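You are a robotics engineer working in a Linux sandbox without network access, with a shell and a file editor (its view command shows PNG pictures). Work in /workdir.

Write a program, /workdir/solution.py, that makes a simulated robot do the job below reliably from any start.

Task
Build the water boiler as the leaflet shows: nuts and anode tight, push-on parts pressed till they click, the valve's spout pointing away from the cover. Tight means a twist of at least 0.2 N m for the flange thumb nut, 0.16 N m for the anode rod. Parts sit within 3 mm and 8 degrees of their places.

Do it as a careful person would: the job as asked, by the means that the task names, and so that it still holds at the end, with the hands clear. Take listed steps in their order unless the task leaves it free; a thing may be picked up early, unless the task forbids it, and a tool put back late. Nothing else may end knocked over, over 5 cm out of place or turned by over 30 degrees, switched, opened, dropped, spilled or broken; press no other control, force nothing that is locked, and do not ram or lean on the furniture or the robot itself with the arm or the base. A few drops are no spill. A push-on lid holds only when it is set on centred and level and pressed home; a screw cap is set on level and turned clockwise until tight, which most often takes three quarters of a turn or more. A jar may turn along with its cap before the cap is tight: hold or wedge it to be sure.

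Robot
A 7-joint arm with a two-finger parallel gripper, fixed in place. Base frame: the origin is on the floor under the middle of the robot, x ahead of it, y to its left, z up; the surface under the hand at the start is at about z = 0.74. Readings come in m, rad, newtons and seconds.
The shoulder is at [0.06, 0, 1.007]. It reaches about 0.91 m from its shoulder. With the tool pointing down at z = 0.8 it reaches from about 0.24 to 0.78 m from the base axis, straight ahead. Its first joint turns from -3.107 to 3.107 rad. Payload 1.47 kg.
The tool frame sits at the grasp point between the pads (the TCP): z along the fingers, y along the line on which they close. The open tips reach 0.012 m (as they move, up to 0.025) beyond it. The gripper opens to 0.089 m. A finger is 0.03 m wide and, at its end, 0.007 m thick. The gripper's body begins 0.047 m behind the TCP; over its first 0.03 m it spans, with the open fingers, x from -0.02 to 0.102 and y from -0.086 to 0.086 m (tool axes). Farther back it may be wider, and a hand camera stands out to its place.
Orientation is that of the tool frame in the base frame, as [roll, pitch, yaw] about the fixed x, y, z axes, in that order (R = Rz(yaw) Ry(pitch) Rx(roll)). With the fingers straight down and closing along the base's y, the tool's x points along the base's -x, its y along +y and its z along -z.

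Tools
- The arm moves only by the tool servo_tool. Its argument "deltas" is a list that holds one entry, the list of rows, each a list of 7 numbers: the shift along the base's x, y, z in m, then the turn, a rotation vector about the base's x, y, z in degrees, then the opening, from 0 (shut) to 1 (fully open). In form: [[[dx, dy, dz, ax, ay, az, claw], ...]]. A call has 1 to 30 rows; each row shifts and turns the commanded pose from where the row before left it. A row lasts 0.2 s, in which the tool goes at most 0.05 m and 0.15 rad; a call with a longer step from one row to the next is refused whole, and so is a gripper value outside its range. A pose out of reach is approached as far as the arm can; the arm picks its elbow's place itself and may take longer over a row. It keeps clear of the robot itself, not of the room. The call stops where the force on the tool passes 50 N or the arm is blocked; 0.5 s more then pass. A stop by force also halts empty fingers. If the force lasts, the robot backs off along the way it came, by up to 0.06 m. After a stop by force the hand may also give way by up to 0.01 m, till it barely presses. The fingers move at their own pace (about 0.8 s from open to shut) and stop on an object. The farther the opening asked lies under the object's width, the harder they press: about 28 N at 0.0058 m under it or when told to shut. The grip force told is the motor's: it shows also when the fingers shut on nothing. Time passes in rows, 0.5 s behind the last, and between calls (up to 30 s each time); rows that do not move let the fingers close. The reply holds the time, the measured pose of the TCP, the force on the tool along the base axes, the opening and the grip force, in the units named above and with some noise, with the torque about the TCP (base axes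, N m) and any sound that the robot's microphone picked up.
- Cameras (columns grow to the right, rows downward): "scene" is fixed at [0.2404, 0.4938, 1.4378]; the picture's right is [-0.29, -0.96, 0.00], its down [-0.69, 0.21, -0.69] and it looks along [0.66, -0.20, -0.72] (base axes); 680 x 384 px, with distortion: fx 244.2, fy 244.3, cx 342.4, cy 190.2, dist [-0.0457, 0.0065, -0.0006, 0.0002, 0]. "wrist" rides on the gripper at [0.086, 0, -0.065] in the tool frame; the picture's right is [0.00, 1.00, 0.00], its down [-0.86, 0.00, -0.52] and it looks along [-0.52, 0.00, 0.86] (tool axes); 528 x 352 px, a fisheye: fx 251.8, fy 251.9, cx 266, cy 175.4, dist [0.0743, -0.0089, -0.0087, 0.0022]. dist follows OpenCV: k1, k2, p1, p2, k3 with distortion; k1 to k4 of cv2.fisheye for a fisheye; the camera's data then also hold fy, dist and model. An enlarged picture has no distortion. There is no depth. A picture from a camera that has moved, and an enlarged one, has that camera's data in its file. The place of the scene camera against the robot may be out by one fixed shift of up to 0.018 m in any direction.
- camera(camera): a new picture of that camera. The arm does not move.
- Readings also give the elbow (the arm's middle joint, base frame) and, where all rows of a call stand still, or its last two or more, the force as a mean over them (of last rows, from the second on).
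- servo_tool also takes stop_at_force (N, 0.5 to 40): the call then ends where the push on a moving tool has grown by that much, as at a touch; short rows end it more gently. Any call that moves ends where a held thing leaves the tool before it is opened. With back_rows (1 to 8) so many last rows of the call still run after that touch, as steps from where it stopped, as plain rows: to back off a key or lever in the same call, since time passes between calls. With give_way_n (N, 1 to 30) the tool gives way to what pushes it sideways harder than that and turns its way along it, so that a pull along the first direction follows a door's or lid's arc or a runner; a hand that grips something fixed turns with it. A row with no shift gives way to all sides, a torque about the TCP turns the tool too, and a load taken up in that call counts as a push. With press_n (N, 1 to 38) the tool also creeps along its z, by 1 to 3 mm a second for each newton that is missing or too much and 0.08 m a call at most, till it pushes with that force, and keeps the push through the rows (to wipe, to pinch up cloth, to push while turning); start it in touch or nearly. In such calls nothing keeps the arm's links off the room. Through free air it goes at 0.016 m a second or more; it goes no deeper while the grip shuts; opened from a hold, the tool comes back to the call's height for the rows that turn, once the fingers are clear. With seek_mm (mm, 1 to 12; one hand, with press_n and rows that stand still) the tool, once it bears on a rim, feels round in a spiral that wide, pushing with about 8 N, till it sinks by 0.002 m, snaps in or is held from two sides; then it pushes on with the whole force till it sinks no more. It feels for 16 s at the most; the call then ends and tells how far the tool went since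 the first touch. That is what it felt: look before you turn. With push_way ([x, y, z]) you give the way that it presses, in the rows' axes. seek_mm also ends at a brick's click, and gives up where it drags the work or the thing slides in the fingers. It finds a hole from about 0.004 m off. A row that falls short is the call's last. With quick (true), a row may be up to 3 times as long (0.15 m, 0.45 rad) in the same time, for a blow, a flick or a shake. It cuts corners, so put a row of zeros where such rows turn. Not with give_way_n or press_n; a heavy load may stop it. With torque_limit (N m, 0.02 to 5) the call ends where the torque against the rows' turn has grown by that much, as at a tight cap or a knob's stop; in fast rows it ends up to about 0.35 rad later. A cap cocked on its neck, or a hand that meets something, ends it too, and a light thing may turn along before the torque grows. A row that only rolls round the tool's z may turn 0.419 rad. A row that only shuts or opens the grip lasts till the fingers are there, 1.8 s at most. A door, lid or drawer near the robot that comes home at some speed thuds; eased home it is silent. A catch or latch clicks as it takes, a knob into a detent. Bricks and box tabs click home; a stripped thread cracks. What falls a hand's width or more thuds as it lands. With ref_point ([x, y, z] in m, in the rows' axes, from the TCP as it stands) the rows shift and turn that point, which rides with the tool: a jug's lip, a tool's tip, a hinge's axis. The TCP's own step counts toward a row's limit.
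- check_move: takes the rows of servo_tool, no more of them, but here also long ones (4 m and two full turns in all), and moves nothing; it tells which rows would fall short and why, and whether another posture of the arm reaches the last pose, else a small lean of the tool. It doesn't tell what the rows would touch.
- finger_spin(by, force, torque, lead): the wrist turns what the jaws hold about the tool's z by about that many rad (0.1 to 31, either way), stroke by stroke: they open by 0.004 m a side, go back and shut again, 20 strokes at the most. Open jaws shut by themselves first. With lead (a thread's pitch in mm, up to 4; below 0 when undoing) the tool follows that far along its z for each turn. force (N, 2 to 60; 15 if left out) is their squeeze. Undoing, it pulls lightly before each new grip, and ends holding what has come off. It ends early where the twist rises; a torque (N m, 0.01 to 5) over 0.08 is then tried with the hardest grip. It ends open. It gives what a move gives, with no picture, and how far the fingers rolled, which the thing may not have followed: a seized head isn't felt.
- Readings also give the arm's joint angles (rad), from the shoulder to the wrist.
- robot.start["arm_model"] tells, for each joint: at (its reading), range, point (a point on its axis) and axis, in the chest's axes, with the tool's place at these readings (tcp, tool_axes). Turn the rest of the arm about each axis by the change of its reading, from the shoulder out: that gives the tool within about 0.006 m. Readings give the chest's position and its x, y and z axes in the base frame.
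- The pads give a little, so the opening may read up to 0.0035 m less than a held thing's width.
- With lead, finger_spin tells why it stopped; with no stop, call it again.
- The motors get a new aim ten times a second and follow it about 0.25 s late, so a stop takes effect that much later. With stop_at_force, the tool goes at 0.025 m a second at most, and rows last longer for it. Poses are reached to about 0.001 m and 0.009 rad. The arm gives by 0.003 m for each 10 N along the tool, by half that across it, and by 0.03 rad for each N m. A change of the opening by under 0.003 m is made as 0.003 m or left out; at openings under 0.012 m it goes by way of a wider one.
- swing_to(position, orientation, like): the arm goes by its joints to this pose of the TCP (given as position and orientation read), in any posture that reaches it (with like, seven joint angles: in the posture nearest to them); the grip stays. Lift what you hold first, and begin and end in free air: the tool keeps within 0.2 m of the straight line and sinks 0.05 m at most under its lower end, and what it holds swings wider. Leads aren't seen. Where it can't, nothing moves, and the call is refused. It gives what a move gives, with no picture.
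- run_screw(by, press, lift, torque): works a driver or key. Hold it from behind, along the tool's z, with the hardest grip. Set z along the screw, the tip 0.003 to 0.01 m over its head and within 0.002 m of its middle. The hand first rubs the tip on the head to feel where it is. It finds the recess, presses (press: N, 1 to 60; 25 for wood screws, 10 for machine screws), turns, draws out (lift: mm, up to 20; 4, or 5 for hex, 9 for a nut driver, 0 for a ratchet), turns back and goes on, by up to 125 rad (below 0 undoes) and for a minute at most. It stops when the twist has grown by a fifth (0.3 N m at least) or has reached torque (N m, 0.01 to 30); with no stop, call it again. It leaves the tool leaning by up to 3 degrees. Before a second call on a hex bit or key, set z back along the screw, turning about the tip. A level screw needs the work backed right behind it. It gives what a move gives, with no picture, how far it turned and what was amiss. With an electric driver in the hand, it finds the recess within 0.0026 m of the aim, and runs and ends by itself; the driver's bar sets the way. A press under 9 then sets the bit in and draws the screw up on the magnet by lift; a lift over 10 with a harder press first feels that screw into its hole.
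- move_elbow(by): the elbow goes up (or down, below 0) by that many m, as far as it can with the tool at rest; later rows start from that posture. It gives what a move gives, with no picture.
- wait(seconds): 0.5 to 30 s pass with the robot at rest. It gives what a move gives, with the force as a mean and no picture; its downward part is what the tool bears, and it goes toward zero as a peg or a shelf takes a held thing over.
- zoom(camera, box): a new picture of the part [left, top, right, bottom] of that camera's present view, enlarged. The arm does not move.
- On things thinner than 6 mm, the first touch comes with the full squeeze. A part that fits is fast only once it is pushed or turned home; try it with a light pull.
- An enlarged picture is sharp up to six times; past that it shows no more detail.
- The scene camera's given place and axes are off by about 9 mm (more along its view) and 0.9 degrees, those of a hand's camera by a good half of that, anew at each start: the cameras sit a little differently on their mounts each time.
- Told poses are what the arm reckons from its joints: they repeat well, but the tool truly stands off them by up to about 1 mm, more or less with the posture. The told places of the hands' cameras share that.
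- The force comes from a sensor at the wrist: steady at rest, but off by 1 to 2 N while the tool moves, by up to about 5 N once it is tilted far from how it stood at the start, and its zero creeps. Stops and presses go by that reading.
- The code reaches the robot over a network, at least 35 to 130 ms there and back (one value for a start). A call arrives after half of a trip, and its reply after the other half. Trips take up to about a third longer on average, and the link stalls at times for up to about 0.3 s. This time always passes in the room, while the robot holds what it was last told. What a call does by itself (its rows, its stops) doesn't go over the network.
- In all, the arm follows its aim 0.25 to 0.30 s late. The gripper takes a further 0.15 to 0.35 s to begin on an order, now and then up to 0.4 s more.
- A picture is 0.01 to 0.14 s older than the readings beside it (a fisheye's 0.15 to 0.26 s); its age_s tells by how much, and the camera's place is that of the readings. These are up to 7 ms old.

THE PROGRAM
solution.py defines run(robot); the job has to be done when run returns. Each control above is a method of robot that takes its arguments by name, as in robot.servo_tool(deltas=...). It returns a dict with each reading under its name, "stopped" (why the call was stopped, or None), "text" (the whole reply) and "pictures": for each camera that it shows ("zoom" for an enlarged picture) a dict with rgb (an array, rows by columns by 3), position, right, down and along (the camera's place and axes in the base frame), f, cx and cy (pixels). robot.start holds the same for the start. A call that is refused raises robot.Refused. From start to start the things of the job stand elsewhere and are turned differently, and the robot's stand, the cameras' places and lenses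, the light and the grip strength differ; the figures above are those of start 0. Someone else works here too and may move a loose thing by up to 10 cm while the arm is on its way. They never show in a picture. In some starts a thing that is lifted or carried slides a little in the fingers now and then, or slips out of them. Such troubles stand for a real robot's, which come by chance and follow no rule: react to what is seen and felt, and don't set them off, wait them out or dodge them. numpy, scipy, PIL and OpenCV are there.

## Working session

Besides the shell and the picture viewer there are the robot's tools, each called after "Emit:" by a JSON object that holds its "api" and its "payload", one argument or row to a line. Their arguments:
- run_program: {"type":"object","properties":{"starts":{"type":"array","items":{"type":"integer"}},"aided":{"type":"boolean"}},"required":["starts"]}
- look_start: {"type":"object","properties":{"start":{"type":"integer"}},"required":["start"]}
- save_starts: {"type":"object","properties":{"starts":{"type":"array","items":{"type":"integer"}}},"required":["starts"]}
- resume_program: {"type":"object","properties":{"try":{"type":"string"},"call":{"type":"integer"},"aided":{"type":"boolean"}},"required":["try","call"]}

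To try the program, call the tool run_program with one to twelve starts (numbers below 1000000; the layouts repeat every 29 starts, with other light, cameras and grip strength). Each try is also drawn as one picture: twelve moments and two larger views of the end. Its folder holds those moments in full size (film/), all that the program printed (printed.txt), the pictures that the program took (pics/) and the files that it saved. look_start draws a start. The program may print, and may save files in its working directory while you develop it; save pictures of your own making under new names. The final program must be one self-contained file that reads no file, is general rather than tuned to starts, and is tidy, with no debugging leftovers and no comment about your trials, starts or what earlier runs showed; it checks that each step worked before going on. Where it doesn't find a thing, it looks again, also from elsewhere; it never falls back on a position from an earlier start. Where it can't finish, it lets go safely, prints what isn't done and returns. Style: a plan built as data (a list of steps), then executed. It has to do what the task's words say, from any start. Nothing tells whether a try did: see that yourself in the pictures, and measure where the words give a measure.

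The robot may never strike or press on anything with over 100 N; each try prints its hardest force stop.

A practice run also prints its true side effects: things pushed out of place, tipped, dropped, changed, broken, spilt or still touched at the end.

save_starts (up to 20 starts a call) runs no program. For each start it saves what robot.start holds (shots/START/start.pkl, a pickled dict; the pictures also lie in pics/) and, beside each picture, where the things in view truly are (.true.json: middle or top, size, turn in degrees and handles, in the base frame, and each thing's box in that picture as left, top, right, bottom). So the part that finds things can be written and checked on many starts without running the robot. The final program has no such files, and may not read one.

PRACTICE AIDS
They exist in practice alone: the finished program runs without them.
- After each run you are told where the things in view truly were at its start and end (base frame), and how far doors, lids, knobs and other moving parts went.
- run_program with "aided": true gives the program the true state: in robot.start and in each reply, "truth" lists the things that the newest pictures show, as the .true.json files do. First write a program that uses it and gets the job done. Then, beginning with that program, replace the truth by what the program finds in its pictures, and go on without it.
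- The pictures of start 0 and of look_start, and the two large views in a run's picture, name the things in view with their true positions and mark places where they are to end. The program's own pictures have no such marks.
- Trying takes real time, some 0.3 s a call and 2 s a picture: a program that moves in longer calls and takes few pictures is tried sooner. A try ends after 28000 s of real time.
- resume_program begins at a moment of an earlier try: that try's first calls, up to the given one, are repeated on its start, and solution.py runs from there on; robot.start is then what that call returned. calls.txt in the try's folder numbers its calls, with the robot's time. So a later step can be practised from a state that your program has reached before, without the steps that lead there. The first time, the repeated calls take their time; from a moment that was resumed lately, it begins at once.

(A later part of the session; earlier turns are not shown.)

```bash
cd /workdir && grep -n "brink" src/*.py && sed -n '/def route/,/^    def [a-z_]*(self/p' src/75_pilot.py | head -90
```

```text
src/65_scene.py:101:    def brink(self, points):
src/65_scene.py:185:                + np.maximum(np.abs(norm(places - self.shoulder[:2]) - 0.5) - 0.08, 0) * 6 + 3 * self.brink(places))
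src/75_pilot.py:54:        risks = self.scene.brink(places) + np.maximum(norm(places - self.scene.shoulder[:2]) - 0.6, 0)
src/80_build.py:115:            for row in sorted(range(len(spots)), key=lambda row: costs[row].min() + 6 * self.scene.brink(spots[row])):
    def route(self, joints, bulge, relief, by_joints):
        """Poses on the way to a posture and their cost. A held part is kept low, and well over the table."""
        arm, hand = self.arm, hand_at(max(self.arm.width, self.arm.opening))
        cargo = apply(self.grip, self.held.shape.skin) if self.held else hand.tips
        body, stride = np.vstack([hand.fingers[::5], hand.rest, cargo]), 0.02 if self.held else 0.035
        # a part that is stood up on the way may sag in the fingers
        clearance = 0.014 + 0.4 * self.held.shape.reach * is_toppled(self.held.kind, self.held.pose) if self.held else 0.025
        clearance += 0.02 * by_joints   # swings keep less closely to the way
        rough = np.array([apply(arm.kinematics.forward(q)[0], body[::40]) for q in np.linspace(arm.joints, joints, 9)])
        shares = np.linspace(0, 1, 2 + int(norm(np.diff(rough, axis=0)).sum(0).max() / stride))
        postures = np.linspace(arm.joints, joints, len(shares))
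        poses = np.array([arm.aim] + [arm.kinematics.forward(q)[0] for q in postures[1:]])
        if not by_joints:
            postures = itertools.accumulate(poses[1:], arm.kinematics.follow, initial=arm.joints)
        clouds = [np.vstack([apply(pose, body), arm.kinematics.forearm(q)]) - pose[:3, 3] for pose, q in zip(poses, postures)]
        asides = [bulge * np.sin(np.pi * share) * level(self.polar(pose[:3, 3])[1]) for pose, share in zip(poses, shares)]
        lowest = np.where(bool(self.held and not by_joints) & (shares % 1 > 0), 0, poses[:, 2, 3])
        slopes = np.maximum(np.abs(np.subtract.outer(*[np.arange(len(shares))] * 2)) - 1, 0) * 1.2 * stride
        for _ in range(3):
            poses[:, :3, 3] += asides
            heights = [max(pose[2, 3] + clearance - relief.room(cloud + pose[:3, 3], 20).min(),
                           TABLE_Z + 0.045 - cloud[:, 2].min()) for pose, cloud in zip(poses, clouds)]
            poses[:, 2, 3] = (np.maximum(heights, lowest) - slopes).max(1)
            asides = np.array([arm.kinematics.overreach(pose) for pose in poses])
            if norm(asides).max() < 0.008:
                break
        else:
            return poses, np.inf
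        poses[:, :3, 3] += asides
        places, height = poses[:, :2, 3], poses[:, 2, 3].mean()
        risks = self.scene.brink(places) + np.maximum(norm(places - self.scene.shoulder[:2]) - 0.6, 0)
        return poses, np.inf if height > 1.45 else height + 0.4 * abs(bulge) + bool(self.held) * risks.mean()

    def travel(self, goal):
```

```bash
cd /workdir && diff -u <(cat src_048/*.py) <(cat src/*.py)
```

```text
--- /dev/fd/63	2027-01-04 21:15:16.858364174 +0000
+++ /dev/fd/62	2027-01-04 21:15:16.858364174 +0000
@@ -719,6 +719,15 @@
             joints = joints + step / max(1, 2 * np.abs(step).max())
         return joints
 
+    def ease(self, joints, pose):
+        """Bends a posture toward a pose, as far as that goes without a wide turn of any joint."""
+        bent = joints
+        for _ in range(12):
+            miss, rates = self.lag(bent, pose)
+            pull = np.linalg.solve(rates @ rates.T + 0.001 * np.eye(6), miss + rates @ (bent - joints))
+            bent = np.clip((bent + joints + pull @ rates) / 2, self.limits[:, 0] + 0.1, self.limits[:, 1] - 0.1)
+        return bent
+
     def solve(self, pose, spare=0.12):
         """Joint angles that reach the pose with so many radians to spare, or None."""
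         behind = apply(pose, WRIST) - self.shoulder
@@ -1325,6 +1334,10 @@
         self.ground = np.select([beyond > 0.2, beyond > 0], [1500, TABLE_Z / MM + 30], TABLE_Z / MM).astype(np.int16)
         cv2.circle(self.ground, tuple(map(int, cell_of(self.shoulder)[::-1])), round(0.085 / CELL), 1150, -1)
 
+    def brink(self, points):
+        """How much is risked by letting a part fall at each point: 1 at the table's edge, and 0 well within it."""
+        return np.maximum(1 - self.inland[tuple(cell_of(points).T)] / 0.17, 0) ** 2
+
     def of_kind(self, kind):
         return [thing for thing in self.things if thing.kind == kind]
 
@@ -1399,13 +1412,13 @@
             thing.pose, thing.trust = shift(*max(spots, key=lambda spot: spot[0])[1] - thing.shape.middle), 0.1
 
     def free_spots(self, thing, *shunned):
-        """Places on the table that are easy to reach, have room all round and lie far from shunned things, the best first."""
+        """Places that are easy to reach, have room all round and lie far from the edge and shunned things, the best first."""
         rise = self.relief(thing).heights * MM - TABLE_Z
         room = np.minimum.reduce([distance_to_zero(rise < 0.003), distance_to_zero(rise < 0.05) - 0.035, self.inland - 0.03])
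         cells = np.argwhere(room[::10, ::10] > 0.7 * thing.shape.reach + 0.005) * 10
         places = place_of(cells)
         cost = (np.maximum(thing.shape.reach + 0.05 - room[tuple(cells.T)], 0) * 10 + norm(places - thing.middle[:2])
-                + np.maximum(np.abs(norm(places - self.shoulder[:2]) - 0.5) - 0.08, 0) * 6)
+                + np.maximum(np.abs(norm(places - self.shoulder[:2]) - 0.5) - 0.08, 0) * 6 + 3 * self.brink(places))
         for other in shunned:
             cost += np.maximum(0.1 + 2.5 * thing.shape.reach - norm(places - other.middle[:2]), 0) * 10
         spots = []
@@ -1643,6 +1656,7 @@
         body, stride = np.vstack([hand.fingers[::5], hand.rest, cargo]), 0.02 if self.held else 0.035
         # a part that is stood up on the way may sag in the fingers
         clearance = 0.014 + 0.4 * self.held.shape.reach * is_toppled(self.held.kind, self.held.pose) if self.held else 0.025
+        clearance += 0.02 * by_joints   # swings keep less closely to the way
         rough = np.array([apply(arm.kinematics.forward(q)[0], body[::40]) for q in np.linspace(arm.joints, joints, 9)])
         shares = np.linspace(0, 1, 2 + int(norm(np.diff(rough, axis=0)).sum(0).max() / stride))
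         postures = np.linspace(arm.joints, joints, len(shares))
@@ -1664,10 +1678,9 @@
         else:
             return poses, np.inf
         poses[:, :3, 3] += asides
-        places = poses[:, :2, 3]
-        risk = (np.maximum(0.15 - self.scene.inland[tuple(cell_of(places).T)], 0)
-                + np.maximum(norm(places - self.scene.shoulder[:2]) - 0.6, 0)).mean() if self.held else 0
-        return poses, poses[:, 2, 3].mean() + 0.4 * abs(bulge) + risk
+        places, height = poses[:, :2, 3], poses[:, 2, 3].mean()
+        risks = self.scene.brink(places) + np.maximum(norm(places - self.scene.shoulder[:2]) - 0.6, 0)
+        return poses, np.inf if height > 1.45 else height + 0.4 * abs(bulge) + bool(self.held) * risks.mean()
 
     def travel(self, goal):
         """Goes to the goal by rows, or else by the joints, which is slower but brings a flipped arm back round."""
@@ -1682,7 +1695,7 @@
         arm, start, relief = self.arm, self.arm.joints, self.scene.relief(self.held)
         poses, cost = min((self.route(joints, bulge, relief, by_joints) for bulge in (0, -0.1, 0.1, -0.2)), key=lambda route: route[1])
         would_flip = not by_joints and is_flipped(functools.reduce(arm.kinematics.follow, poses, start), joints)
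-        if cost > 1.45 or would_flip or not self.cruise(poses[0]):
+        if np.isinf(cost) or would_flip or not self.cruise(poses[0]):
             return False
         is_over = self.swing_along(poses, np.linspace(start, joints, len(poses))) if by_joints else self.cruise(*poses[1:])
         if not is_over or not by_joints and is_flipped(arm.joints, joints):
@@ -1696,15 +1709,20 @@
         return is_there or self.reach(*poses, step=0.03 if self.held else 0.045, rest=0)
 
     def swing_along(self, poses, postures):
-        """Goes through the poses in short swings, each to about its posture; returns whether it got to their end."""
+        """Goes along the poses in short swings, each to about its posture; returns whether it got to their end.
+
+        A stretch over which the swing is refused is gone by rows.
+        """
         arm = self.arm
         arm.fingers(arm.opening)
         for k in reversed(range(len(poses) - 1, 0, -3)):
-            has_swung = arm.swing(poses[k], arm.kinematics.follow(postures[k], poses[k]))
+            joints = arm.kinematics.ease(postures[k], poses[k])
+            pose = arm.kinematics.forward(joints)[0]
+            has_swung = arm.swing(pose, joints)
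             self.check_hold()
-            if not has_swung:
+            if not has_swung and (arm.stopped or not self.cruise(pose)):
                 return False
-        return True
+        return self.cruise(poses[-1])
 
     def reach(self, *poses, **options):
         """A move through free air, which has to end with the held part still there; returns whether it got to its goal."""
@@ -1978,7 +1996,7 @@
             from_head = inverse(shift(*apply(lying, head_of(thing.kind).high * UP) + 0.03 * UP) @ hand_down(np.pi, 50 * DEG)) @ lying
             poses = [[standing_at(*spot, TABLE_Z + drop, yaw) @ lying for yaw in spins] for spot in spots]
             costs = np.array([[judge.cost_at(pose, from_head, 0.05) + 0.1 * k for pose in row] for k, row in enumerate(poses)])
-            for row in sorted(range(len(spots)), key=lambda row: costs[row].min()):
+            for row in sorted(range(len(spots)), key=lambda row: costs[row].min() + 6 * self.scene.brink(spots[row])):
                 yield [poses[row][k] for k in np.argsort(costs[row]) if costs[row, k] <= costs[row].min() + 0.7]
         as_it_lies = shift(*-thing.middle[:2], -thing.skin[:, 2].min()) @ thing.pose
         for drop, spot in itertools.product(DROPS, spots[:4]):
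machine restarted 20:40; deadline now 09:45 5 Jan
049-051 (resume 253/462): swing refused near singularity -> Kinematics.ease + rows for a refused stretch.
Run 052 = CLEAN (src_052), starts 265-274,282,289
```

```bash
cd /workdir && python3 - <<'E'
from ed import *
sub('src/75_pilot.py',
("""        places, height = poses[:, :2, 3], poses[:, 2, 3].mean()
        risks = self.scene.brink(places) + np.maximum(norm(places - self.scene.shoulder[:2]) - 0.6, 0)
        return poses, np.inf if height > 1.45 else height + 0.4 * abs(bulge) + bool(self.held) * risks.mean()
""",
"""        places, height = poses[:, :2, 3], poses[:, 2, 3].mean()
        risks = self.scene.brink(places) + np.maximum(norm(places - self.scene.shoulder[:2]) - 0.6, 0) if self.held else 0
        return poses, np.inf if height > 1.45 else height + 0.4 * abs(bulge) + np.mean(risks)
"""))
E
cat src/*.py > solution.py; python3 -m pyflakes solution.py 2>&1 | head; awk 'length>140{print FILENAME": "FNR": "length}' src/*.py; wc -l solution.py
```

```text
python3.13: No module named pyflakes
src/62_study.py: 85: 144
src/75_pilot.py: 168: 142
src/80_build.py: 139: 143
2393 solution.py
```

```bash
cd /workdir && cat src/75_pilot.py
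```

```text
# ---------------------------------------------------------------- moving about and looking

TILE_BOX, TILE_LEAN = [146, 0, 386, 240], 18.5 * DEG
SURVEY = [(0.38, (-50, -14, 22, 58, 94)), (0.6, (100, 75, 50, 25, 0, -25, -50)), (0.76, (-40, -14, 12, 38, 64, 90))]
CALIBRATION_VIEWS = [(-140, 0, 0.24), (-50, 0, 0.22), (0, 25, 0.27), (50, 0, 0.22), (140, 0, 0.24)]
STUDY_VIEWS = [(-135, 42), (-45, 42), (0, 0), (45, 42), (135, 42)]


class Pilot:
    """Takes the hand and what it holds from place to place, clear of the scene, and looks round."""

    def __init__(self, robot):
        self.arm = Arm(robot)
        self.scene = Scene(self.arm.kinematics.shoulder)
        self.held = self.grip = self.span = None   # the part in the fingers, its pose in the tool frame, its width

    def on_table(self, radius, angle):
        return np.r_[self.scene.shoulder[:2], TABLE_Z] + radius * level(angle)

    def polar(self, point):
        way = point[:2] - self.scene.shoulder[:2]
        return norm(way), heading(way)

    def route(self, joints, bulge, relief, by_joints):
        """Poses on the way to a posture and their cost. A held part is kept low, and well over the table."""
        arm, hand = self.arm, hand_at(max(self.arm.width, self.arm.opening))
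        cargo = apply(self.grip, self.held.shape.skin) if self.held else hand.tips
        body, stride = np.vstack([hand.fingers[::5], hand.rest, cargo]), 0.02 if self.held else 0.035
        # a part that is stood up on the way may sag in the fingers
        clearance = 0.014 + 0.4 * self.held.shape.reach * is_toppled(self.held.kind, self.held.pose) if self.held else 0.025
        clearance += 0.02 * by_joints   # swings keep less closely to the way
        rough = np.array([apply(arm.kinematics.forward(q)[0], body[::40]) for q in np.linspace(arm.joints, joints, 9)])
        shares = np.linspace(0, 1, 2 + int(norm(np.diff(rough, axis=0)).sum(0).max() / stride))
        postures = np.linspace(arm.joints, joints, len(shares))
        poses = np.array([arm.aim] + [arm.kinematics.forward(q)[0] for q in postures[1:]])
        if not by_joints:
            postures = itertools.accumulate(poses[1:], arm.kinematics.follow, initial=arm.joints)
        clouds = [np.vstack([apply(pose, body), arm.kinematics.forearm(q)]) - pose[:3, 3] for pose, q in zip(poses, postures)]
        asides = [bulge * np.sin(np.pi * share) * level(self.polar(pose[:3, 3])[1]) for pose, share in zip(poses, shares)]
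        lowest = np.where(bool(self.held and not by_joints) & (shares % 1 > 0), 0, poses[:, 2, 3])
        slopes = np.maximum(np.abs(np.subtract.outer(*[np.arange(len(shares))] * 2)) - 1, 0) * 1.2 * stride
        for _ in range(3):
            poses[:, :3, 3] += asides
            heights = [max(pose[2, 3] + clearance - relief.room(cloud + pose[:3, 3], 20).min(),
                           TABLE_Z + 0.045 - cloud[:, 2].min()) for pose, cloud in zip(poses, clouds)]
            poses[:, 2, 3] = (np.maximum(heights, lowest) - slopes).max(1)
            asides = np.array([arm.kinematics.overreach(pose) for pose in poses])
            if norm(asides).max() < 0.008:
                break
        else:
            return poses, np.inf
        poses[:, :3, 3] += asides
        places, height = poses[:, :2, 3], poses[:, 2, 3].mean()
        risks = self.scene.brink(places) + np.maximum(norm(places - self.scene.shoulder[:2]) - 0.6, 0) if self.held else 0
        return poses, np.inf if height > 1.45 else height + 0.4 * abs(bulge) + np.mean(risks)

    def travel(self, goal):
        """Goes to the goal by rows, or else by the joints, which is slower but brings a flipped arm back round."""
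        joints = self.arm.kinematics.solve(goal, 0)
        if joints is None:
            raise Trouble("a pose is out of reach")
        if not any(self.cross(goal, joints, by_joints) for by_joints in (False, True)):
            raise Trouble("no free way was found")

    def cross(self, goal, joints, by_joints):
        """Goes straight up as far as needed, over what is in the way, and straight down; returns whether it got there."""
        arm, start, relief = self.arm, self.arm.joints, self.scene.relief(self.held)
        poses, cost = min((self.route(joints, bulge, relief, by_joints) for bulge in (0, -0.1, 0.1, -0.2)), key=lambda route: route[1])
        would_flip = not by_joints and is_flipped(functools.reduce(arm.kinematics.follow, poses, start), joints)
        if np.isinf(cost) or would_flip or not self.cruise(poses[0]):
            return False
        is_over = self.swing_along(poses, np.linspace(start, joints, len(poses))) if by_joints else self.cruise(*poses[1:])
        if not is_over or not by_joints and is_flipped(arm.joints, joints):
            return False
        room = relief.room(arm.kinematics.forearm(arm.joints), 20).min(initial=1)
        arm.raise_elbow(room < arm.pose[2, 3] - goal[2, 3] + APPROACH + 0.03)
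        return self.cruise(goal)

    def cruise(self, *poses):
        is_there = len(poses) == 1 and norm(poses[0] - self.arm.aim).max() < MM
        return is_there or self.reach(*poses, step=0.03 if self.held else 0.045, rest=0)

    def swing_along(self, poses, postures):
        """Goes along the poses in short swings, each to about its posture; returns whether it got to their end.

        A stretch over which the swing is refused is gone by rows.
        """
        arm = self.arm
        arm.fingers(arm.opening)
        for k in reversed(range(len(poses) - 1, 0, -3)):
            joints = arm.kinematics.ease(postures[k], poses[k])
            pose = arm.kinematics.forward(joints)[0]
            has_swung = arm.swing(pose, joints)
            self.check_hold()
            if not has_swung and (arm.stopped or not self.cruise(pose)):
                return False
        return self.cruise(poses[-1])

    def reach(self, *poses, **options):
        """A move through free air, which has to end with the held part still there; returns whether it got to its goal."""
        arm = self.arm
        for _ in range(4):
            done = arm.move(*poses, **options)
            self.check_hold()
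            if done:
                return True
            if "robot's body" in (arm.stopped or ""):
                return False
            if arm.stopped and "left the tool" not in arm.stopped:
                raise Trouble(f"the arm was stopped ({arm.stopped})")
            arm.raise_elbow()
            poses = poses[np.argmin([norm(pose - arm.pose).sum() for pose in poses]):]
        return False

    def glide(self, *poses, **options):
        if not self.reach(*poses, **options):
            raise Trouble("the arm did not get where it was going")

    def rise(self, height):
        self.glide(shift(z=height) @ self.arm.aim, step=0.015)

    def check_hold(self):
        arm, thing = self.arm, self.held
        if thing and arm.reply["finger_force"] < (0.8 if thing.kind == "gasket" else 6):
            thing.pose = standing_at(*apply(arm.pose @ self.grip, thing.shape.middle)[:2]) @ resting(thing.shape, RESTS[thing.kind][0])
            thing.trust, self.held = 0.0, None
            raise Trouble(f"the {thing.kind} is not in the fingers")

    def view_from_above(self, point, height=0.36, farthest=0.76, aside=(0, 0, 0)):
        """A picture of the table round a point, or None if the camera cannot get there."""
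        arm, relief, (radius, angle) = self.arm, self.scene.relief(), self.polar(point)
        arm.opening = FULL_OPENING
        for outward, yaw in itertools.product((0, 0.07, -0.07, -0.15), (0, 60, -60, 120, -120)):
            eye = self.on_table(np.clip(radius, 0.3, farthest) + outward, angle) + height * UP + aside
            attitude = turn(*swing_onto(-UP, self.on_table(radius, angle) - eye)) @ hand_down(angle + yaw * DEG, TILE_LEAN)
            tool = shift(*eye) @ attitude @ shift(*-arm.mount[:3, 3])
            joints = arm.kinematics.solve(tool)
            if joints is not None and joints[1] > -0.8 and relief.room(apply(tool, hand_at(FULL_OPENING).rest), 20).min() > 0.02:
                self.travel(tool)
                if np.abs(joints - arm.joints).max() > 0.2:
                    arm.swing(tool, joints)
                arm.rows([STILL])
                return arm.enlarge(TILE_BOX)
        return None

    def sweep(self, turned=0.0, **options):
        """Pictures of all of the table that is in reach."""
        points = [self.on_table(radius, angle * DEG + turned) for radius, angles in SURVEY for angle in angles]
        points = [p for p in points if self.scene.area[tuple(cell_of(ball(p, 0.1)).T)].any()]
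        return [picture for picture in (self.view_from_above(p, 0.42, **options) for p in points) if picture]

    def calibrate(self, pictures):
        """Finds the tank roughly, looks at it from all sides and learns from that where the camera sits."""
        arm, scene, view = self.arm, self.scene, TopView(pictures)
        scene.set_table(table_outline(view))
        for thing in (scene.tank, *scene.of_kind("leaflet")):
            guesses = view.guesses(thing, UPRIGHT, scene.area, 3)
            fits = [fit_shape([max(pictures, key=lambda p: p.sees(apply(pose, thing.shape.skin[::9])).sum())],
                              thing.shape, pose, (14, 14, 8, 0, 0, 4)) + (score,) for score, pose in guesses]
            if fits:
                thing.pose = max(fits, key=lambda fit: fit[1] * fit[2])[0]
                thing.pose[2, 3] = TABLE_Z
                view.explain(thing.shape, thing.pose)
        if scene.tank.pose is None:
            raise Trouble("the tank was not seen")
        centre, relief, views = apply(scene.tank.pose, 0.11 * UP), scene.relief(), []
        for yaw, lean, far in CALIBRATION_VIEWS:
            tool = shift(*centre) @ hand_down(self.polar(centre)[1] + yaw * DEG, lean * DEG) @ shift(*-apply(arm.mount, [0, -0.2 * far, far]))
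            if arm.kinematics.solve(tool) is not None and relief.room(apply(tool, hand_at(FULL_OPENING).rest), 30).min() > 0.02:
                self.travel(tool)
                arm.rows([STILL])
                views.append(arm.enlarge([116, 0, 416, 300]))
        mount, pose, trust = fit_mount(views, scene.tank.shape, scene.tank.pose, arm.told_mount) if len(views) > 2 else (None, None, 0)
        if trust < 0.55:
            raise Trouble("the tank could not be measured")
        arm.mount, scene.tank.pose, scene.tank.trust = mount, pose, trust

    def survey(self, turned=0.0):
        """Finds the table and all that stands on it."""
        pictures = self.sweep(turned, farthest=0.6)
        self.arm.tint = self.arm.tint + table_tint(pictures)
        for picture in pictures:
            picture.tint = np.float32(self.arm.tint)
        self.calibrate(pictures)
        for picture in pictures:
            picture.remount(self.arm.mount)
        self.scene.set_table(table_outline(TopView(pictures)))
        self.scene.search(pictures)
        self.scene.search(pictures, {"rack"}, FAINT)
        (element,), (stand,) = self.scene.of_kind("element"), self.scene.of_kind("stand")
        if element.trust and not stand.trust:
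            stand.pose, stand.trust = standing_at(*element.pose[:2, 3], yaw=heading(element.pose[:3, 0])), FAIR

    def view_closely(self, thing, yaw, slope, lean=0):
        """A picture of a thing from about this side and this far from straight above, or None.

        lean tips the whole view toward the robot, which brings it into reach. All angles are in degrees.
        """
        arm, relief, sights, outward = self.arm, self.scene.relief(), self.scene.relief(thing), self.polar(thing.middle)[1]
        arm.opening, tipped = FULL_OPENING, turn_about(thing.middle, lean * DEG * level(outward - np.pi / 2))
        for share, turned, far in itertools.product((1, 0.55), (0, 25, -25) if slope else (0, 60, -60, 120, -120), (1, 1.3, 1.7)):
            side = outward + (yaw + turned) * DEG
            eye = thing.middle + far * (0.15 + 2 * thing.shape.reach) * unit(UP + np.tan(share * slope * DEG) * level(side))
            tool = tipped @ shift(*eye) @ hand_down(side, 0 if slope else TILE_LEAN) @ shift(*-arm.mount[:3, 3])
            joints, hand = arm.kinematics.solve(tool), hand_at(FULL_OPENING)
            if (joints is not None and relief.room(apply(tool, np.vstack([hand.tips, hand.rest])), 20).min() > 0.025
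                    and not sights.hides(thing.middle + 0.5 * thing.shape.reach * UP, apply(tipped, eye))):
                self.travel(tool)
                arm.rows([STILL])
                return arm.look(ball(thing.middle, thing.shape.reach + 0.05))
        return None

    def study(self, thing, *seeds):
        """Looks from all sides at where a thing seems to be and works out how it lies; returns whether it is there."""
        scene, pictures = self.scene, []
        for lean in (0, 25):
            if len(pictures) < 2:
                pictures += filter(None, [self.view_closely(thing, *view, lean) for view in STUDY_VIEWS])
        thing.trust = 0.0
        if pictures:
            others, relief = scene.solids(thing), Relief(scene.ground, scene.solids(thing))
            pose, trust = find_pose(scene.surprises(pictures, thing), thing.shape, [thing.pose, *seeds], others, relief)
            if thing.kind in RINGS and pose[:3, 2] @ (UP - level(self.polar(thing.middle)[1]) / 2) < 0:
                pose = end_over_end(thing.shape, pose)
            if trust > FAIR:
                thing.pose, thing.trust, thing.disturbed = pose, trust, False
        return thing.trust > 0

    def glimpses(self, thing):
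        """Lists of pictures that may show a thing: of where it was last seen, of round about, and of all the table."""
        if thing.pose is not None:
            last = thing.middle
            ways = [level(self.polar(last)[1] + angle * DEG) for angle in (45, 135, 225, 315)]
            views = [(last, 0)] + [(last + 0.06 * way, 0.08 * way) for way in ways] + [(last + 0.22 * way, 0) for way in ways]
            yield from ([picture] for picture in (self.view_from_above(point, aside=aside) for point, aside in views) if picture)
        yield self.sweep(12 * DEG)

    def locate(self, thing, patience=None):
        """Finds out, in so many glimpses at most, where a thing is now and how it lies; returns whether it was found."""
        scene, last = self.scene, thing.pose
        scene.mirages = []
        for pictures in itertools.islice(self.glimpses(thing), patience):
            scene.refresh(pictures)
            for _ in range(2 + len(pictures) // 4):
                if not thing.trust and thing.kind in PARTS:
                    scene.suspect(pictures, thing)
                if not thing.trust:
                    break
                if not thing.is_doubtful or self.study(thing):
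                    return True
                scene.mirages.append(thing.middle)
                scene.search(pictures)
        thing.pose, thing.trust = last, 0.0
        return False
```

```bash
cd /workdir && sed -n 1,330p src/80_build.py
```

```text
# ---------------------------------------------------------------- taking and setting down

SQUEEZE, GASKET_SQUEEZE = 0.008, 0.015
SQUEEZED_GASKET = Shape(tube("black", 21.65, 28.9, 0, 12, np.diag([1, 0.775, 1, 1]), (0.6, 1.9)))
EASY = 7   # the cost above which a part is rather moved first than taken as it lies
DROPS = (0, 0.004, 0.008, 0.012, 0.018)   # a small part that is turned over has to be let go above the table


def squashes(thing, span):
    return thing.kind == "gasket" and span > 0.03


def lying_poses(thing):
    """The ways to lay a thing on its side that are nearest to how it lies now."""
    slopes = [slope for slope, _ in RESTS[thing.kind] if 45 < slope < 100]
    slope, roll = min(slopes, key=lambda s: abs(s * DEG - tilt(thing.pose))), heading(thing.pose[2, :2] * [-1, 1]) / DEG
    rolls = (roll, 90 * round(roll / 90)) if abs(thing.pose[2, 2]) < 0.95 else (90, -90, 180, 0)
    poses = [resting(thing.shape, (slope, roll)) for roll in rolls]
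    return [pose for pose in poses if pose[2, 3] < min(p[2, 3] for p in poses) + 3 * MM]


class Handler(Pilot):
    """Takes things, watches how they sit in the fingers, and moves them about on the table."""

    def take(self, thing, grasp):
        arm, scene = self.arm, self.scene
        thing.misses.append(thing.pose @ inverse(grasp.grip))
        thing.disturbed, arm.opening = True, grasp.opening
        self.travel(shift(z=APPROACH) @ thing.pose @ inverse(grasp.grip))
        arm.weigh()
        picture = arm.look(ball(thing.middle, 1.1 * thing.shape.reach + 0.008))
        if picture.sees(thing.skin[::7], scene.solids(thing)).mean() > 0.4:
            seen, trust = measure([picture], thing, thing.pose, scene.solids(thing), 4)
            if trust < 0.35:
                thing.trust = 0.0
                raise Trouble(f"the {thing.kind} is no longer where it was")
            pads = apply(inverse(grasp.grip), 0.018 * UP)
            slide = (apply(seen, pads) - apply(thing.pose, pads)) * [1, 1, 0]
            thing.pose = shift(*slide) @ turn_about(apply(thing.pose, pads), turn_between(thing.pose, seen) * UP) @ thing.pose
        tool = thing.pose @ inverse(grasp.grip)
        self.glide(shift(z=0.045) @ tool, rest=0)
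        if not arm.move(tool, step=0.005, stop_at_force=7) and arm.pose[2, 3] - tool[2, 3] > 2 * MM:
            raise Trouble(f"the fingers met something on the way to the {thing.kind}")
        arm.fingers(grasp.width - (GASKET_SQUEEZE if squashes(thing, grasp.width) else SQUEEZE))
        arm.rows([STILL])
        if arm.reply["finger_force"] < 0.8 or (thing.kind != "gasket" and abs(arm.width + MM - grasp.width) > 3.5 * MM):
            arm.fingers(max(grasp.opening, arm.width + RELEASE_GAP))
            raise Trouble(f"the fingers did not close on the {thing.kind} as they should")
        self.held, self.grip, self.span = thing, inverse(arm.pose) @ thing.pose, grasp.width
        self.grip[1, 3] = grasp.grip[1, 3]
        if not arm.move(shift(z=0.01) @ arm.aim, step=0.005, rest=0, stop_at_force=10):
            self.check_hold()
            if "force" in (arm.stopped or ""):
                self.release()
                raise Trouble(f"the {thing.kind} is stuck")
        thing.misses.pop()

    def held_solid(self):
        """The held part's shape and its pose in the tool frame."""
        if squashes(self.held, self.span):
            return SQUEEZED_GASKET, self.grip @ turn(z=heading(self.grip[1, :3]) - np.pi / 2)
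        return self.held.shape, self.grip

    def look_at_held(self, *also):
        """Sees how the part sits in the fingers, as it may have slid or swung; the picture holds other points too."""
        arm, (shape, grip) = self.arm, self.held_solid()
        arm.weigh()
        self.check_hold()
        picture = arm.look(np.vstack([apply(arm.pose @ grip, ball(shape.middle, shape.reach + 0.008)), *also]))
        seen = fit_held(picture, shape, picture.tool @ grip, self.scene.solids(self.held), self.scene.inland > 0)
        self.grip = inverse(picture.tool) @ seen @ inverse(grip) @ self.grip
        return picture

    def release(self):
        arm, thing = self.arm, self.held
        arm.relax()
        thing.pose, self.held = arm.pose @ self.grip, None
        arm.fingers(self.span + RELEASE_GAP)

    def leave(self, thing):
        """Rises till the fingers are clear of a thing."""
        tips = apply(self.arm.pose, hand_at(self.arm.opening).tips)
        self.rise(max(0.04, thing.skin[:, 2].max() + 0.012 - tips[:, 2].min()))

    def lower(self, depth, force=5):
        """Goes down by up to depth, till something is touched."""
        self.arm.move(shift(z=-depth) @ self.arm.aim, step=0.005, rest=0, free=False, stop_at_force=force)
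        self.check_hold()

    def set_down(self, target):
        thing = self.held
        self.travel(shift(z=0.025) @ target @ inverse(self.grip))
        self.look_at_held()
        tool = shift(z=0.01) @ target @ inverse(self.grip)
        if np.isfinite(self.scene.relief(thing).crowding(tool, self.span + RELEASE_GAP)) and self.arm.kinematics.solve(tool) is not None:
            self.glide(tool, rest=0)
        self.lower(min(0.04, apply(self.arm.pose, hand_at(self.span).tips)[:, 2].min() - TABLE_Z - MM), 4)
        self.release()
        thing.pose = shift(z=TABLE_Z - apply(target, thing.shape.skin)[:, 2].min()) @ target
        self.leave(thing)

    def resting_places(self, thing, *shunned):
        """Lists of poses on the table to which a thing might be moved, the most useful first."""
        spots, spins = self.scene.free_spots(thing, *shunned), np.arange(0, 360, 30) * DEG
        if thing.kind not in PEGS and tilt(thing.pose) < 125 * DEG:
            for drop, spot in itertools.product(DROPS, spots[:4]):
                yield [standing_at(*spot, TABLE_Z + drop, yaw) for yaw in spins]
            if tilt(thing.pose) < 20 * DEG:
                return
        judge = GraspPlanner(self.arm, self.scene.relief(thing), thing, [])
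        for drop, lying in itertools.product(DROPS, lying_poses(thing)):
            from_head = inverse(shift(*apply(lying, head_of(thing.kind).high * UP) + 0.03 * UP) @ hand_down(np.pi, 50 * DEG)) @ lying
            poses = [[standing_at(*spot, TABLE_Z + drop, yaw) @ lying for yaw in spins] for spot in spots]
            costs = np.array([[judge.cost_at(pose, from_head, 0.05) + 0.1 * k for pose in row] for k, row in enumerate(poses)])
            for row in sorted(range(len(spots)), key=lambda row: costs[row].min() + 6 * self.scene.brink(spots[row])):
                yield [poses[row][k] for k in np.argsort(costs[row]) if costs[row, k] <= costs[row].min() + 0.7]
        as_it_lies = shift(*-thing.middle[:2], -thing.skin[:, 2].min()) @ thing.pose
        for drop, spot in itertools.product(DROPS, spots[:4]):
            yield [standing_at(*spot, TABLE_Z + drop, yaw) @ as_it_lies for yaw in spins]

    def restage(self, thing, *shunned):
        """Moves a thing to a free spot where it is easier to take; returns False if it cannot be taken."""
        relief = self.scene.relief(thing)
        if GraspPlanner(self.arm, relief, thing, [thing.pose], (-60, 60)).best():
            for targets in self.resting_places(thing, *shunned):
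                grasp = GraspPlanner(self.arm, relief, thing, targets).best()
                if grasp:
                    self.take(thing, grasp)
                    self.set_down(grasp.target)
                    return True
        return False

    def draw_out(self, thing):
        """Slides a thing that cannot be gripped into the open, under the shut fingers; returns whether there is a way."""
        arm, relief, tips = self.arm, self.scene.relief(thing), hand_at(0).tips
        judge, skin = GraspPlanner(arm, relief, thing, []), thing.skin
        top, goal = summit(skin), np.r_[self.scene.free_spots(thing)[0], TABLE_Z]
        ways = sorted((0.05 * level(angle * DEG) for angle in range(0, 360, 20)), key=lambda way: 5 * norm(top + way - goal) + sum(
            (relief.room(skin + share * way, margin) < -3 * MM).mean() * weight for share in (0.3, 1) for margin, weight in ((2, 9), (20, 1))))
        leans = [0 * UP] + [lean * DEG * level(angle * DEG) for lean in (15, 30, 45, 55) for angle in range(0, 360, 20)]
        tools = [shift(*top) @ turn(*lean) @ hand_down(yaw * DEG) for lean in leans for yaw in range(0, 360, 20)]
        tools = [shift(*top + summit(-apply(tool, tips))) @ tool for tool in tools]
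        for way, tool in itertools.product(ways[:4], tools):
            if all(np.isfinite(judge.cost_at(shift(*share * way) @ tool, np.eye(4), 0)) for share in (0, 0.5, 1)):
                thing.disturbed, arm.opening = True, 0.0
                self.travel(shift(z=0.02) @ tool)
                arm.weigh()
                self.lower(0.026, 2)
                arm.relax()
                arm.rows([np.r_[way / 12, 0, 0, 0]] * 12, press_n=3, push_way=[0, 0, -1], stop_at_force=10)
                arm.lose_aim()
                self.rise(0.04)
                return True
        return False

    def put_aside(self):
        """Sets the held part down on the table in any way that its grip allows."""
        thing, relief = self.held, self.scene.relief(self.held)
        for targets in [*self.resting_places(thing), [thing.pose]]:
            raised = [shift(z=0.003) @ target for target in targets]
            cost, target = GraspPlanner(self.arm, relief, thing, raised).best_target(self.grip, self.span)
            if np.isfinite(cost):
                return self.set_down(shift(z=-0.003) @ target)
        raise Trouble(f"no place was found for the {thing.kind}")

    def back_off(self):
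        """Rises a little; at a slant if the arm stands so near the robot's body that it cannot go straight up."""
        arm, sideways = self.arm, turn_about(self.scene.shoulder, -3 * DEG * UP)
        outward = shift(*0.02 * level(self.polar(arm.pose[:3, 3])[1]))
        for aside in (np.eye(4), sideways, outward, inverse(sideways)):
            arm.move(aside @ shift(z=0.04) @ arm.aim, step=0.01, stop_at_force=15)
            if "robot's body" not in arm.reply["text"]:
                return

    def recover(self):
        """Gets the hand clear and empty after a trouble."""
        for _ in range(3):
            try:
                self.back_off()
                self.check_hold()
                return self.held and self.put_aside()
            except Exception as trouble:
                print(f"While getting clear: {trouble}.")
        if self.held:
            self.arm.move(shift(z=-0.3) @ self.arm.aim, step=0.01, free=False, stop_at_force=5)
            self.release()
            self.arm.move(shift(z=0.06) @ self.arm.aim)


# ---------------------------------------------------------------- building

ATTEMPTS, SAME_TROUBLES = 12, 6
HARDEST_PRESS = 45


class Builder(Handler):
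    """Carries out the steps of the plan."""

    def __init__(self, robot):
        super().__init__(robot)
        self.pushed_on = []      # the steps that have ended with a click
        self.loose = 0           # how many of their parts have popped out and could not be pressed in again
        self.clicks_before = 0

    def planner(self, step, thing):
        targets = [self.scene.tank.pose @ step.pose(step.loose, 2 * np.pi * k / step.turns) for k in range(step.turns)]
        slant = (-50 if step.part in PEGS else -20, 20)
        return GraspPlanner(self.arm, self.scene.relief(thing), thing, targets, slant, (step.entry + HOVER - step.loose) * MM)

    def fetch(self, step, thing):
        """Takes the part in a way that it can be put in its place; returns its pose there."""
        moved_away, restaged, drawn = [thing], 0, 0
        while True:
            self.secure()
            if not self.locate(thing):
                self.uncover(thing)
            grasp = self.planner(step, thing).best()
            if (grasp.cost > EASY and not restaged if grasp else restaged < 4) and self.restage(thing):
                restaged += 1
            elif grasp:
                self.take(thing, grasp)
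                return grasp.target
            elif self.make_room(thing, 0.5, moved_away):
                continue
            elif drawn < 2 and self.locate(thing) and self.draw_out(thing):
                drawn += 1
            elif not self.make_room(thing, 2.5, moved_away):
                raise Trouble(f"no way was found to take the {step.part}")

    def make_room(self, thing, spread, moved_away):
        """Moves away one more part that stands within about spread times its height of a thing; returns whether one was."""
        gaps = {t: t.shape.distance(t.pose, thing.skin).min() - spread * (t.skin[:, 2].max() - TABLE_Z)
                for t in self.scene.things if t.trust and t.kind in PARTS and t not in moved_away}
        for other in sorted(gaps, key=gaps.get):
            if gaps[other] < 0.035 and self.locate(other) and self.restage(other, thing):
                moved_away.append(other)
                return True
        return False

    def uncover(self, thing):
        """Looks for a missing part under the larger ones, beginning with those that seem to lie oddly."""
        larger = [t for t in self.scene.things if t.trust and t.kind in PARTS and t.shape.reach > thing.shape.reach]
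        for other in sorted(larger, key=lambda t: t.trust + t.disturbed)[:3]:
            last, spot = thing.pose, other.middle
            if self.locate(other) and self.restage(other):
                thing.pose, thing.trust = standing_at(*spot[:2]), 0.0
                if self.locate(thing, 1):
                    return
                thing.pose = last
        raise Trouble(f"the {thing.kind} was not found")

    def clear_round_tank(self, step):
        """Moves the parts that the hand could no longer get at once this step is done."""
        scene, tank = self.scene, self.scene.tank
        coming = SHAPES[step.part], tank.pose @ step.pose(step.home)
        for thing in scene.things:
            if thing.trust and thing.kind in PARTS - {step.part} and norm(thing.middle[:2] - coming[1][:2, 3]) < 0.2:
                relief = Relief(scene.ground, [coming, *scene.solids(thing, lost=True)])
                if not GraspPlanner(self.arm, relief, thing, [thing.pose], (-30, 30)).best() and self.locate(thing):
                    self.restage(thing)

    def look_at_tank(self, step, others):
        """The tank's pose as seen from where the hand is; the scene follows if it has been pushed a little."""
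        tank, mouth = self.scene.tank, step.pose(step.entry)[:3, 3]
        picture = self.arm.look(ball(apply(tank.pose, mouth * [1, 1, 0] + 0.11 * UP), 0.11))
        fits = [fit_shape([picture], tank.shape, tank.pose, play, None, others, mouth)
                for play in ((2, 2, 1, 0.1, 0.1, 0.3), (9, 9, 1, 0.1, 0.1, 3))]
        pose, share = fits[fits[1][1] > fits[0][1] + 0.05]
        if share < 0.4:
            tank.trust = 0.0
            raise Trouble("the tank is no longer where it was")
        if norm(apply(pose, tank.shape.skin) - tank.skin).max() > 3.5 * MM:
            tank.pose = standing_at(*pose[:2, 3], tank.pose[2, 3], heading(pose[:3, 0]))
        return pose

    def sight(self, step):
        """Measures the held part and what takes it in one picture; returns the tank's pose to go by."""
        tank = self.scene.tank
        picture = self.look_at_held(ball((tank.pose @ step.pose(step.entry - 10))[:3, 3], 0.04))
        shape, grip = self.held_solid()
        others = [(shape, picture.tool @ grip)]
        pose = self.look_at_tank(step, others)
        socket = [s for s in tank.shape.solids if norm(s.place[:2, 3] / MM - step.place) < 1]
        others.append((Shape(*[s for s in tank.shape.solids if s not in socket]), pose))
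        return fit_shape([picture], Shape(*socket), pose, (0.8, 0.8, 0, 0, 0, 0), picture.camera, others)[0]

    def insert(self, step, target):
        """Lowers the held part into its place, feeling for the way where it catches; returns whether it is all in.

        A ring that catches once it is captive is not pushed on, as that would cock it; let go, it slides down.
        """
        arm, tank = self.arm, self.scene.tank.pose

        def tool(height):
            return tank @ step.pose(height, yaw) @ inverse(self.grip)

        def foot():
            return (inverse(tank) @ arm.pose @ self.grip)[2, 3] / MM

        yaw = self.turn_on_tank(step, target)
        for _ in range(4):
            self.travel(tool(step.entry + HOVER))
            grip, tank = self.grip, self.sight(step)
            if norm(turn_between(grip, self.grip)) > 7 * DEG:
                cost, target = self.planner(step, self.held).best_target(self.grip, self.span)
                if not np.isfinite(cost):
                    raise Trouble(f"the {step.part} has swung in the fingers")
                yaw = self.turn_on_tank(step, target)
                continue
            self.glide(tool(step.entry + 12), tool(step.entry + 4), step=0.01)
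            seeks = 0
            while seeks < 3:
                before = foot()
                self.lower((before - step.home + 4) * MM)
                if step.has_entered(foot()) or foot() < step.captive and (step.part in RINGS or foot() > before - 1.5):
                    return step.has_entered(foot())
                if foot() > before - 1.5:
                    arm.rows([STILL] * 10, press_n=8, seek_mm=3, push_way=[0, 0, -1])
                    self.check_hold()
                    seeks += 1 if foot() < before - 2 else 2
                arm.relax()
            self.rise((step.entry + HOVER - foot()) * MM)
        raise Trouble(f"the {step.part} did not go into its place")

    def turn_on_tank(self, step, pose):
        """The allowed turn of a part about its axis that is nearest to its pose."""
        pitch = 2 * np.pi / step.turns
        return pitch * round(heading((inverse(self.scene.tank.pose) @ pose)[:3, 0]) / pitch)

    def has_clicked(self):
```

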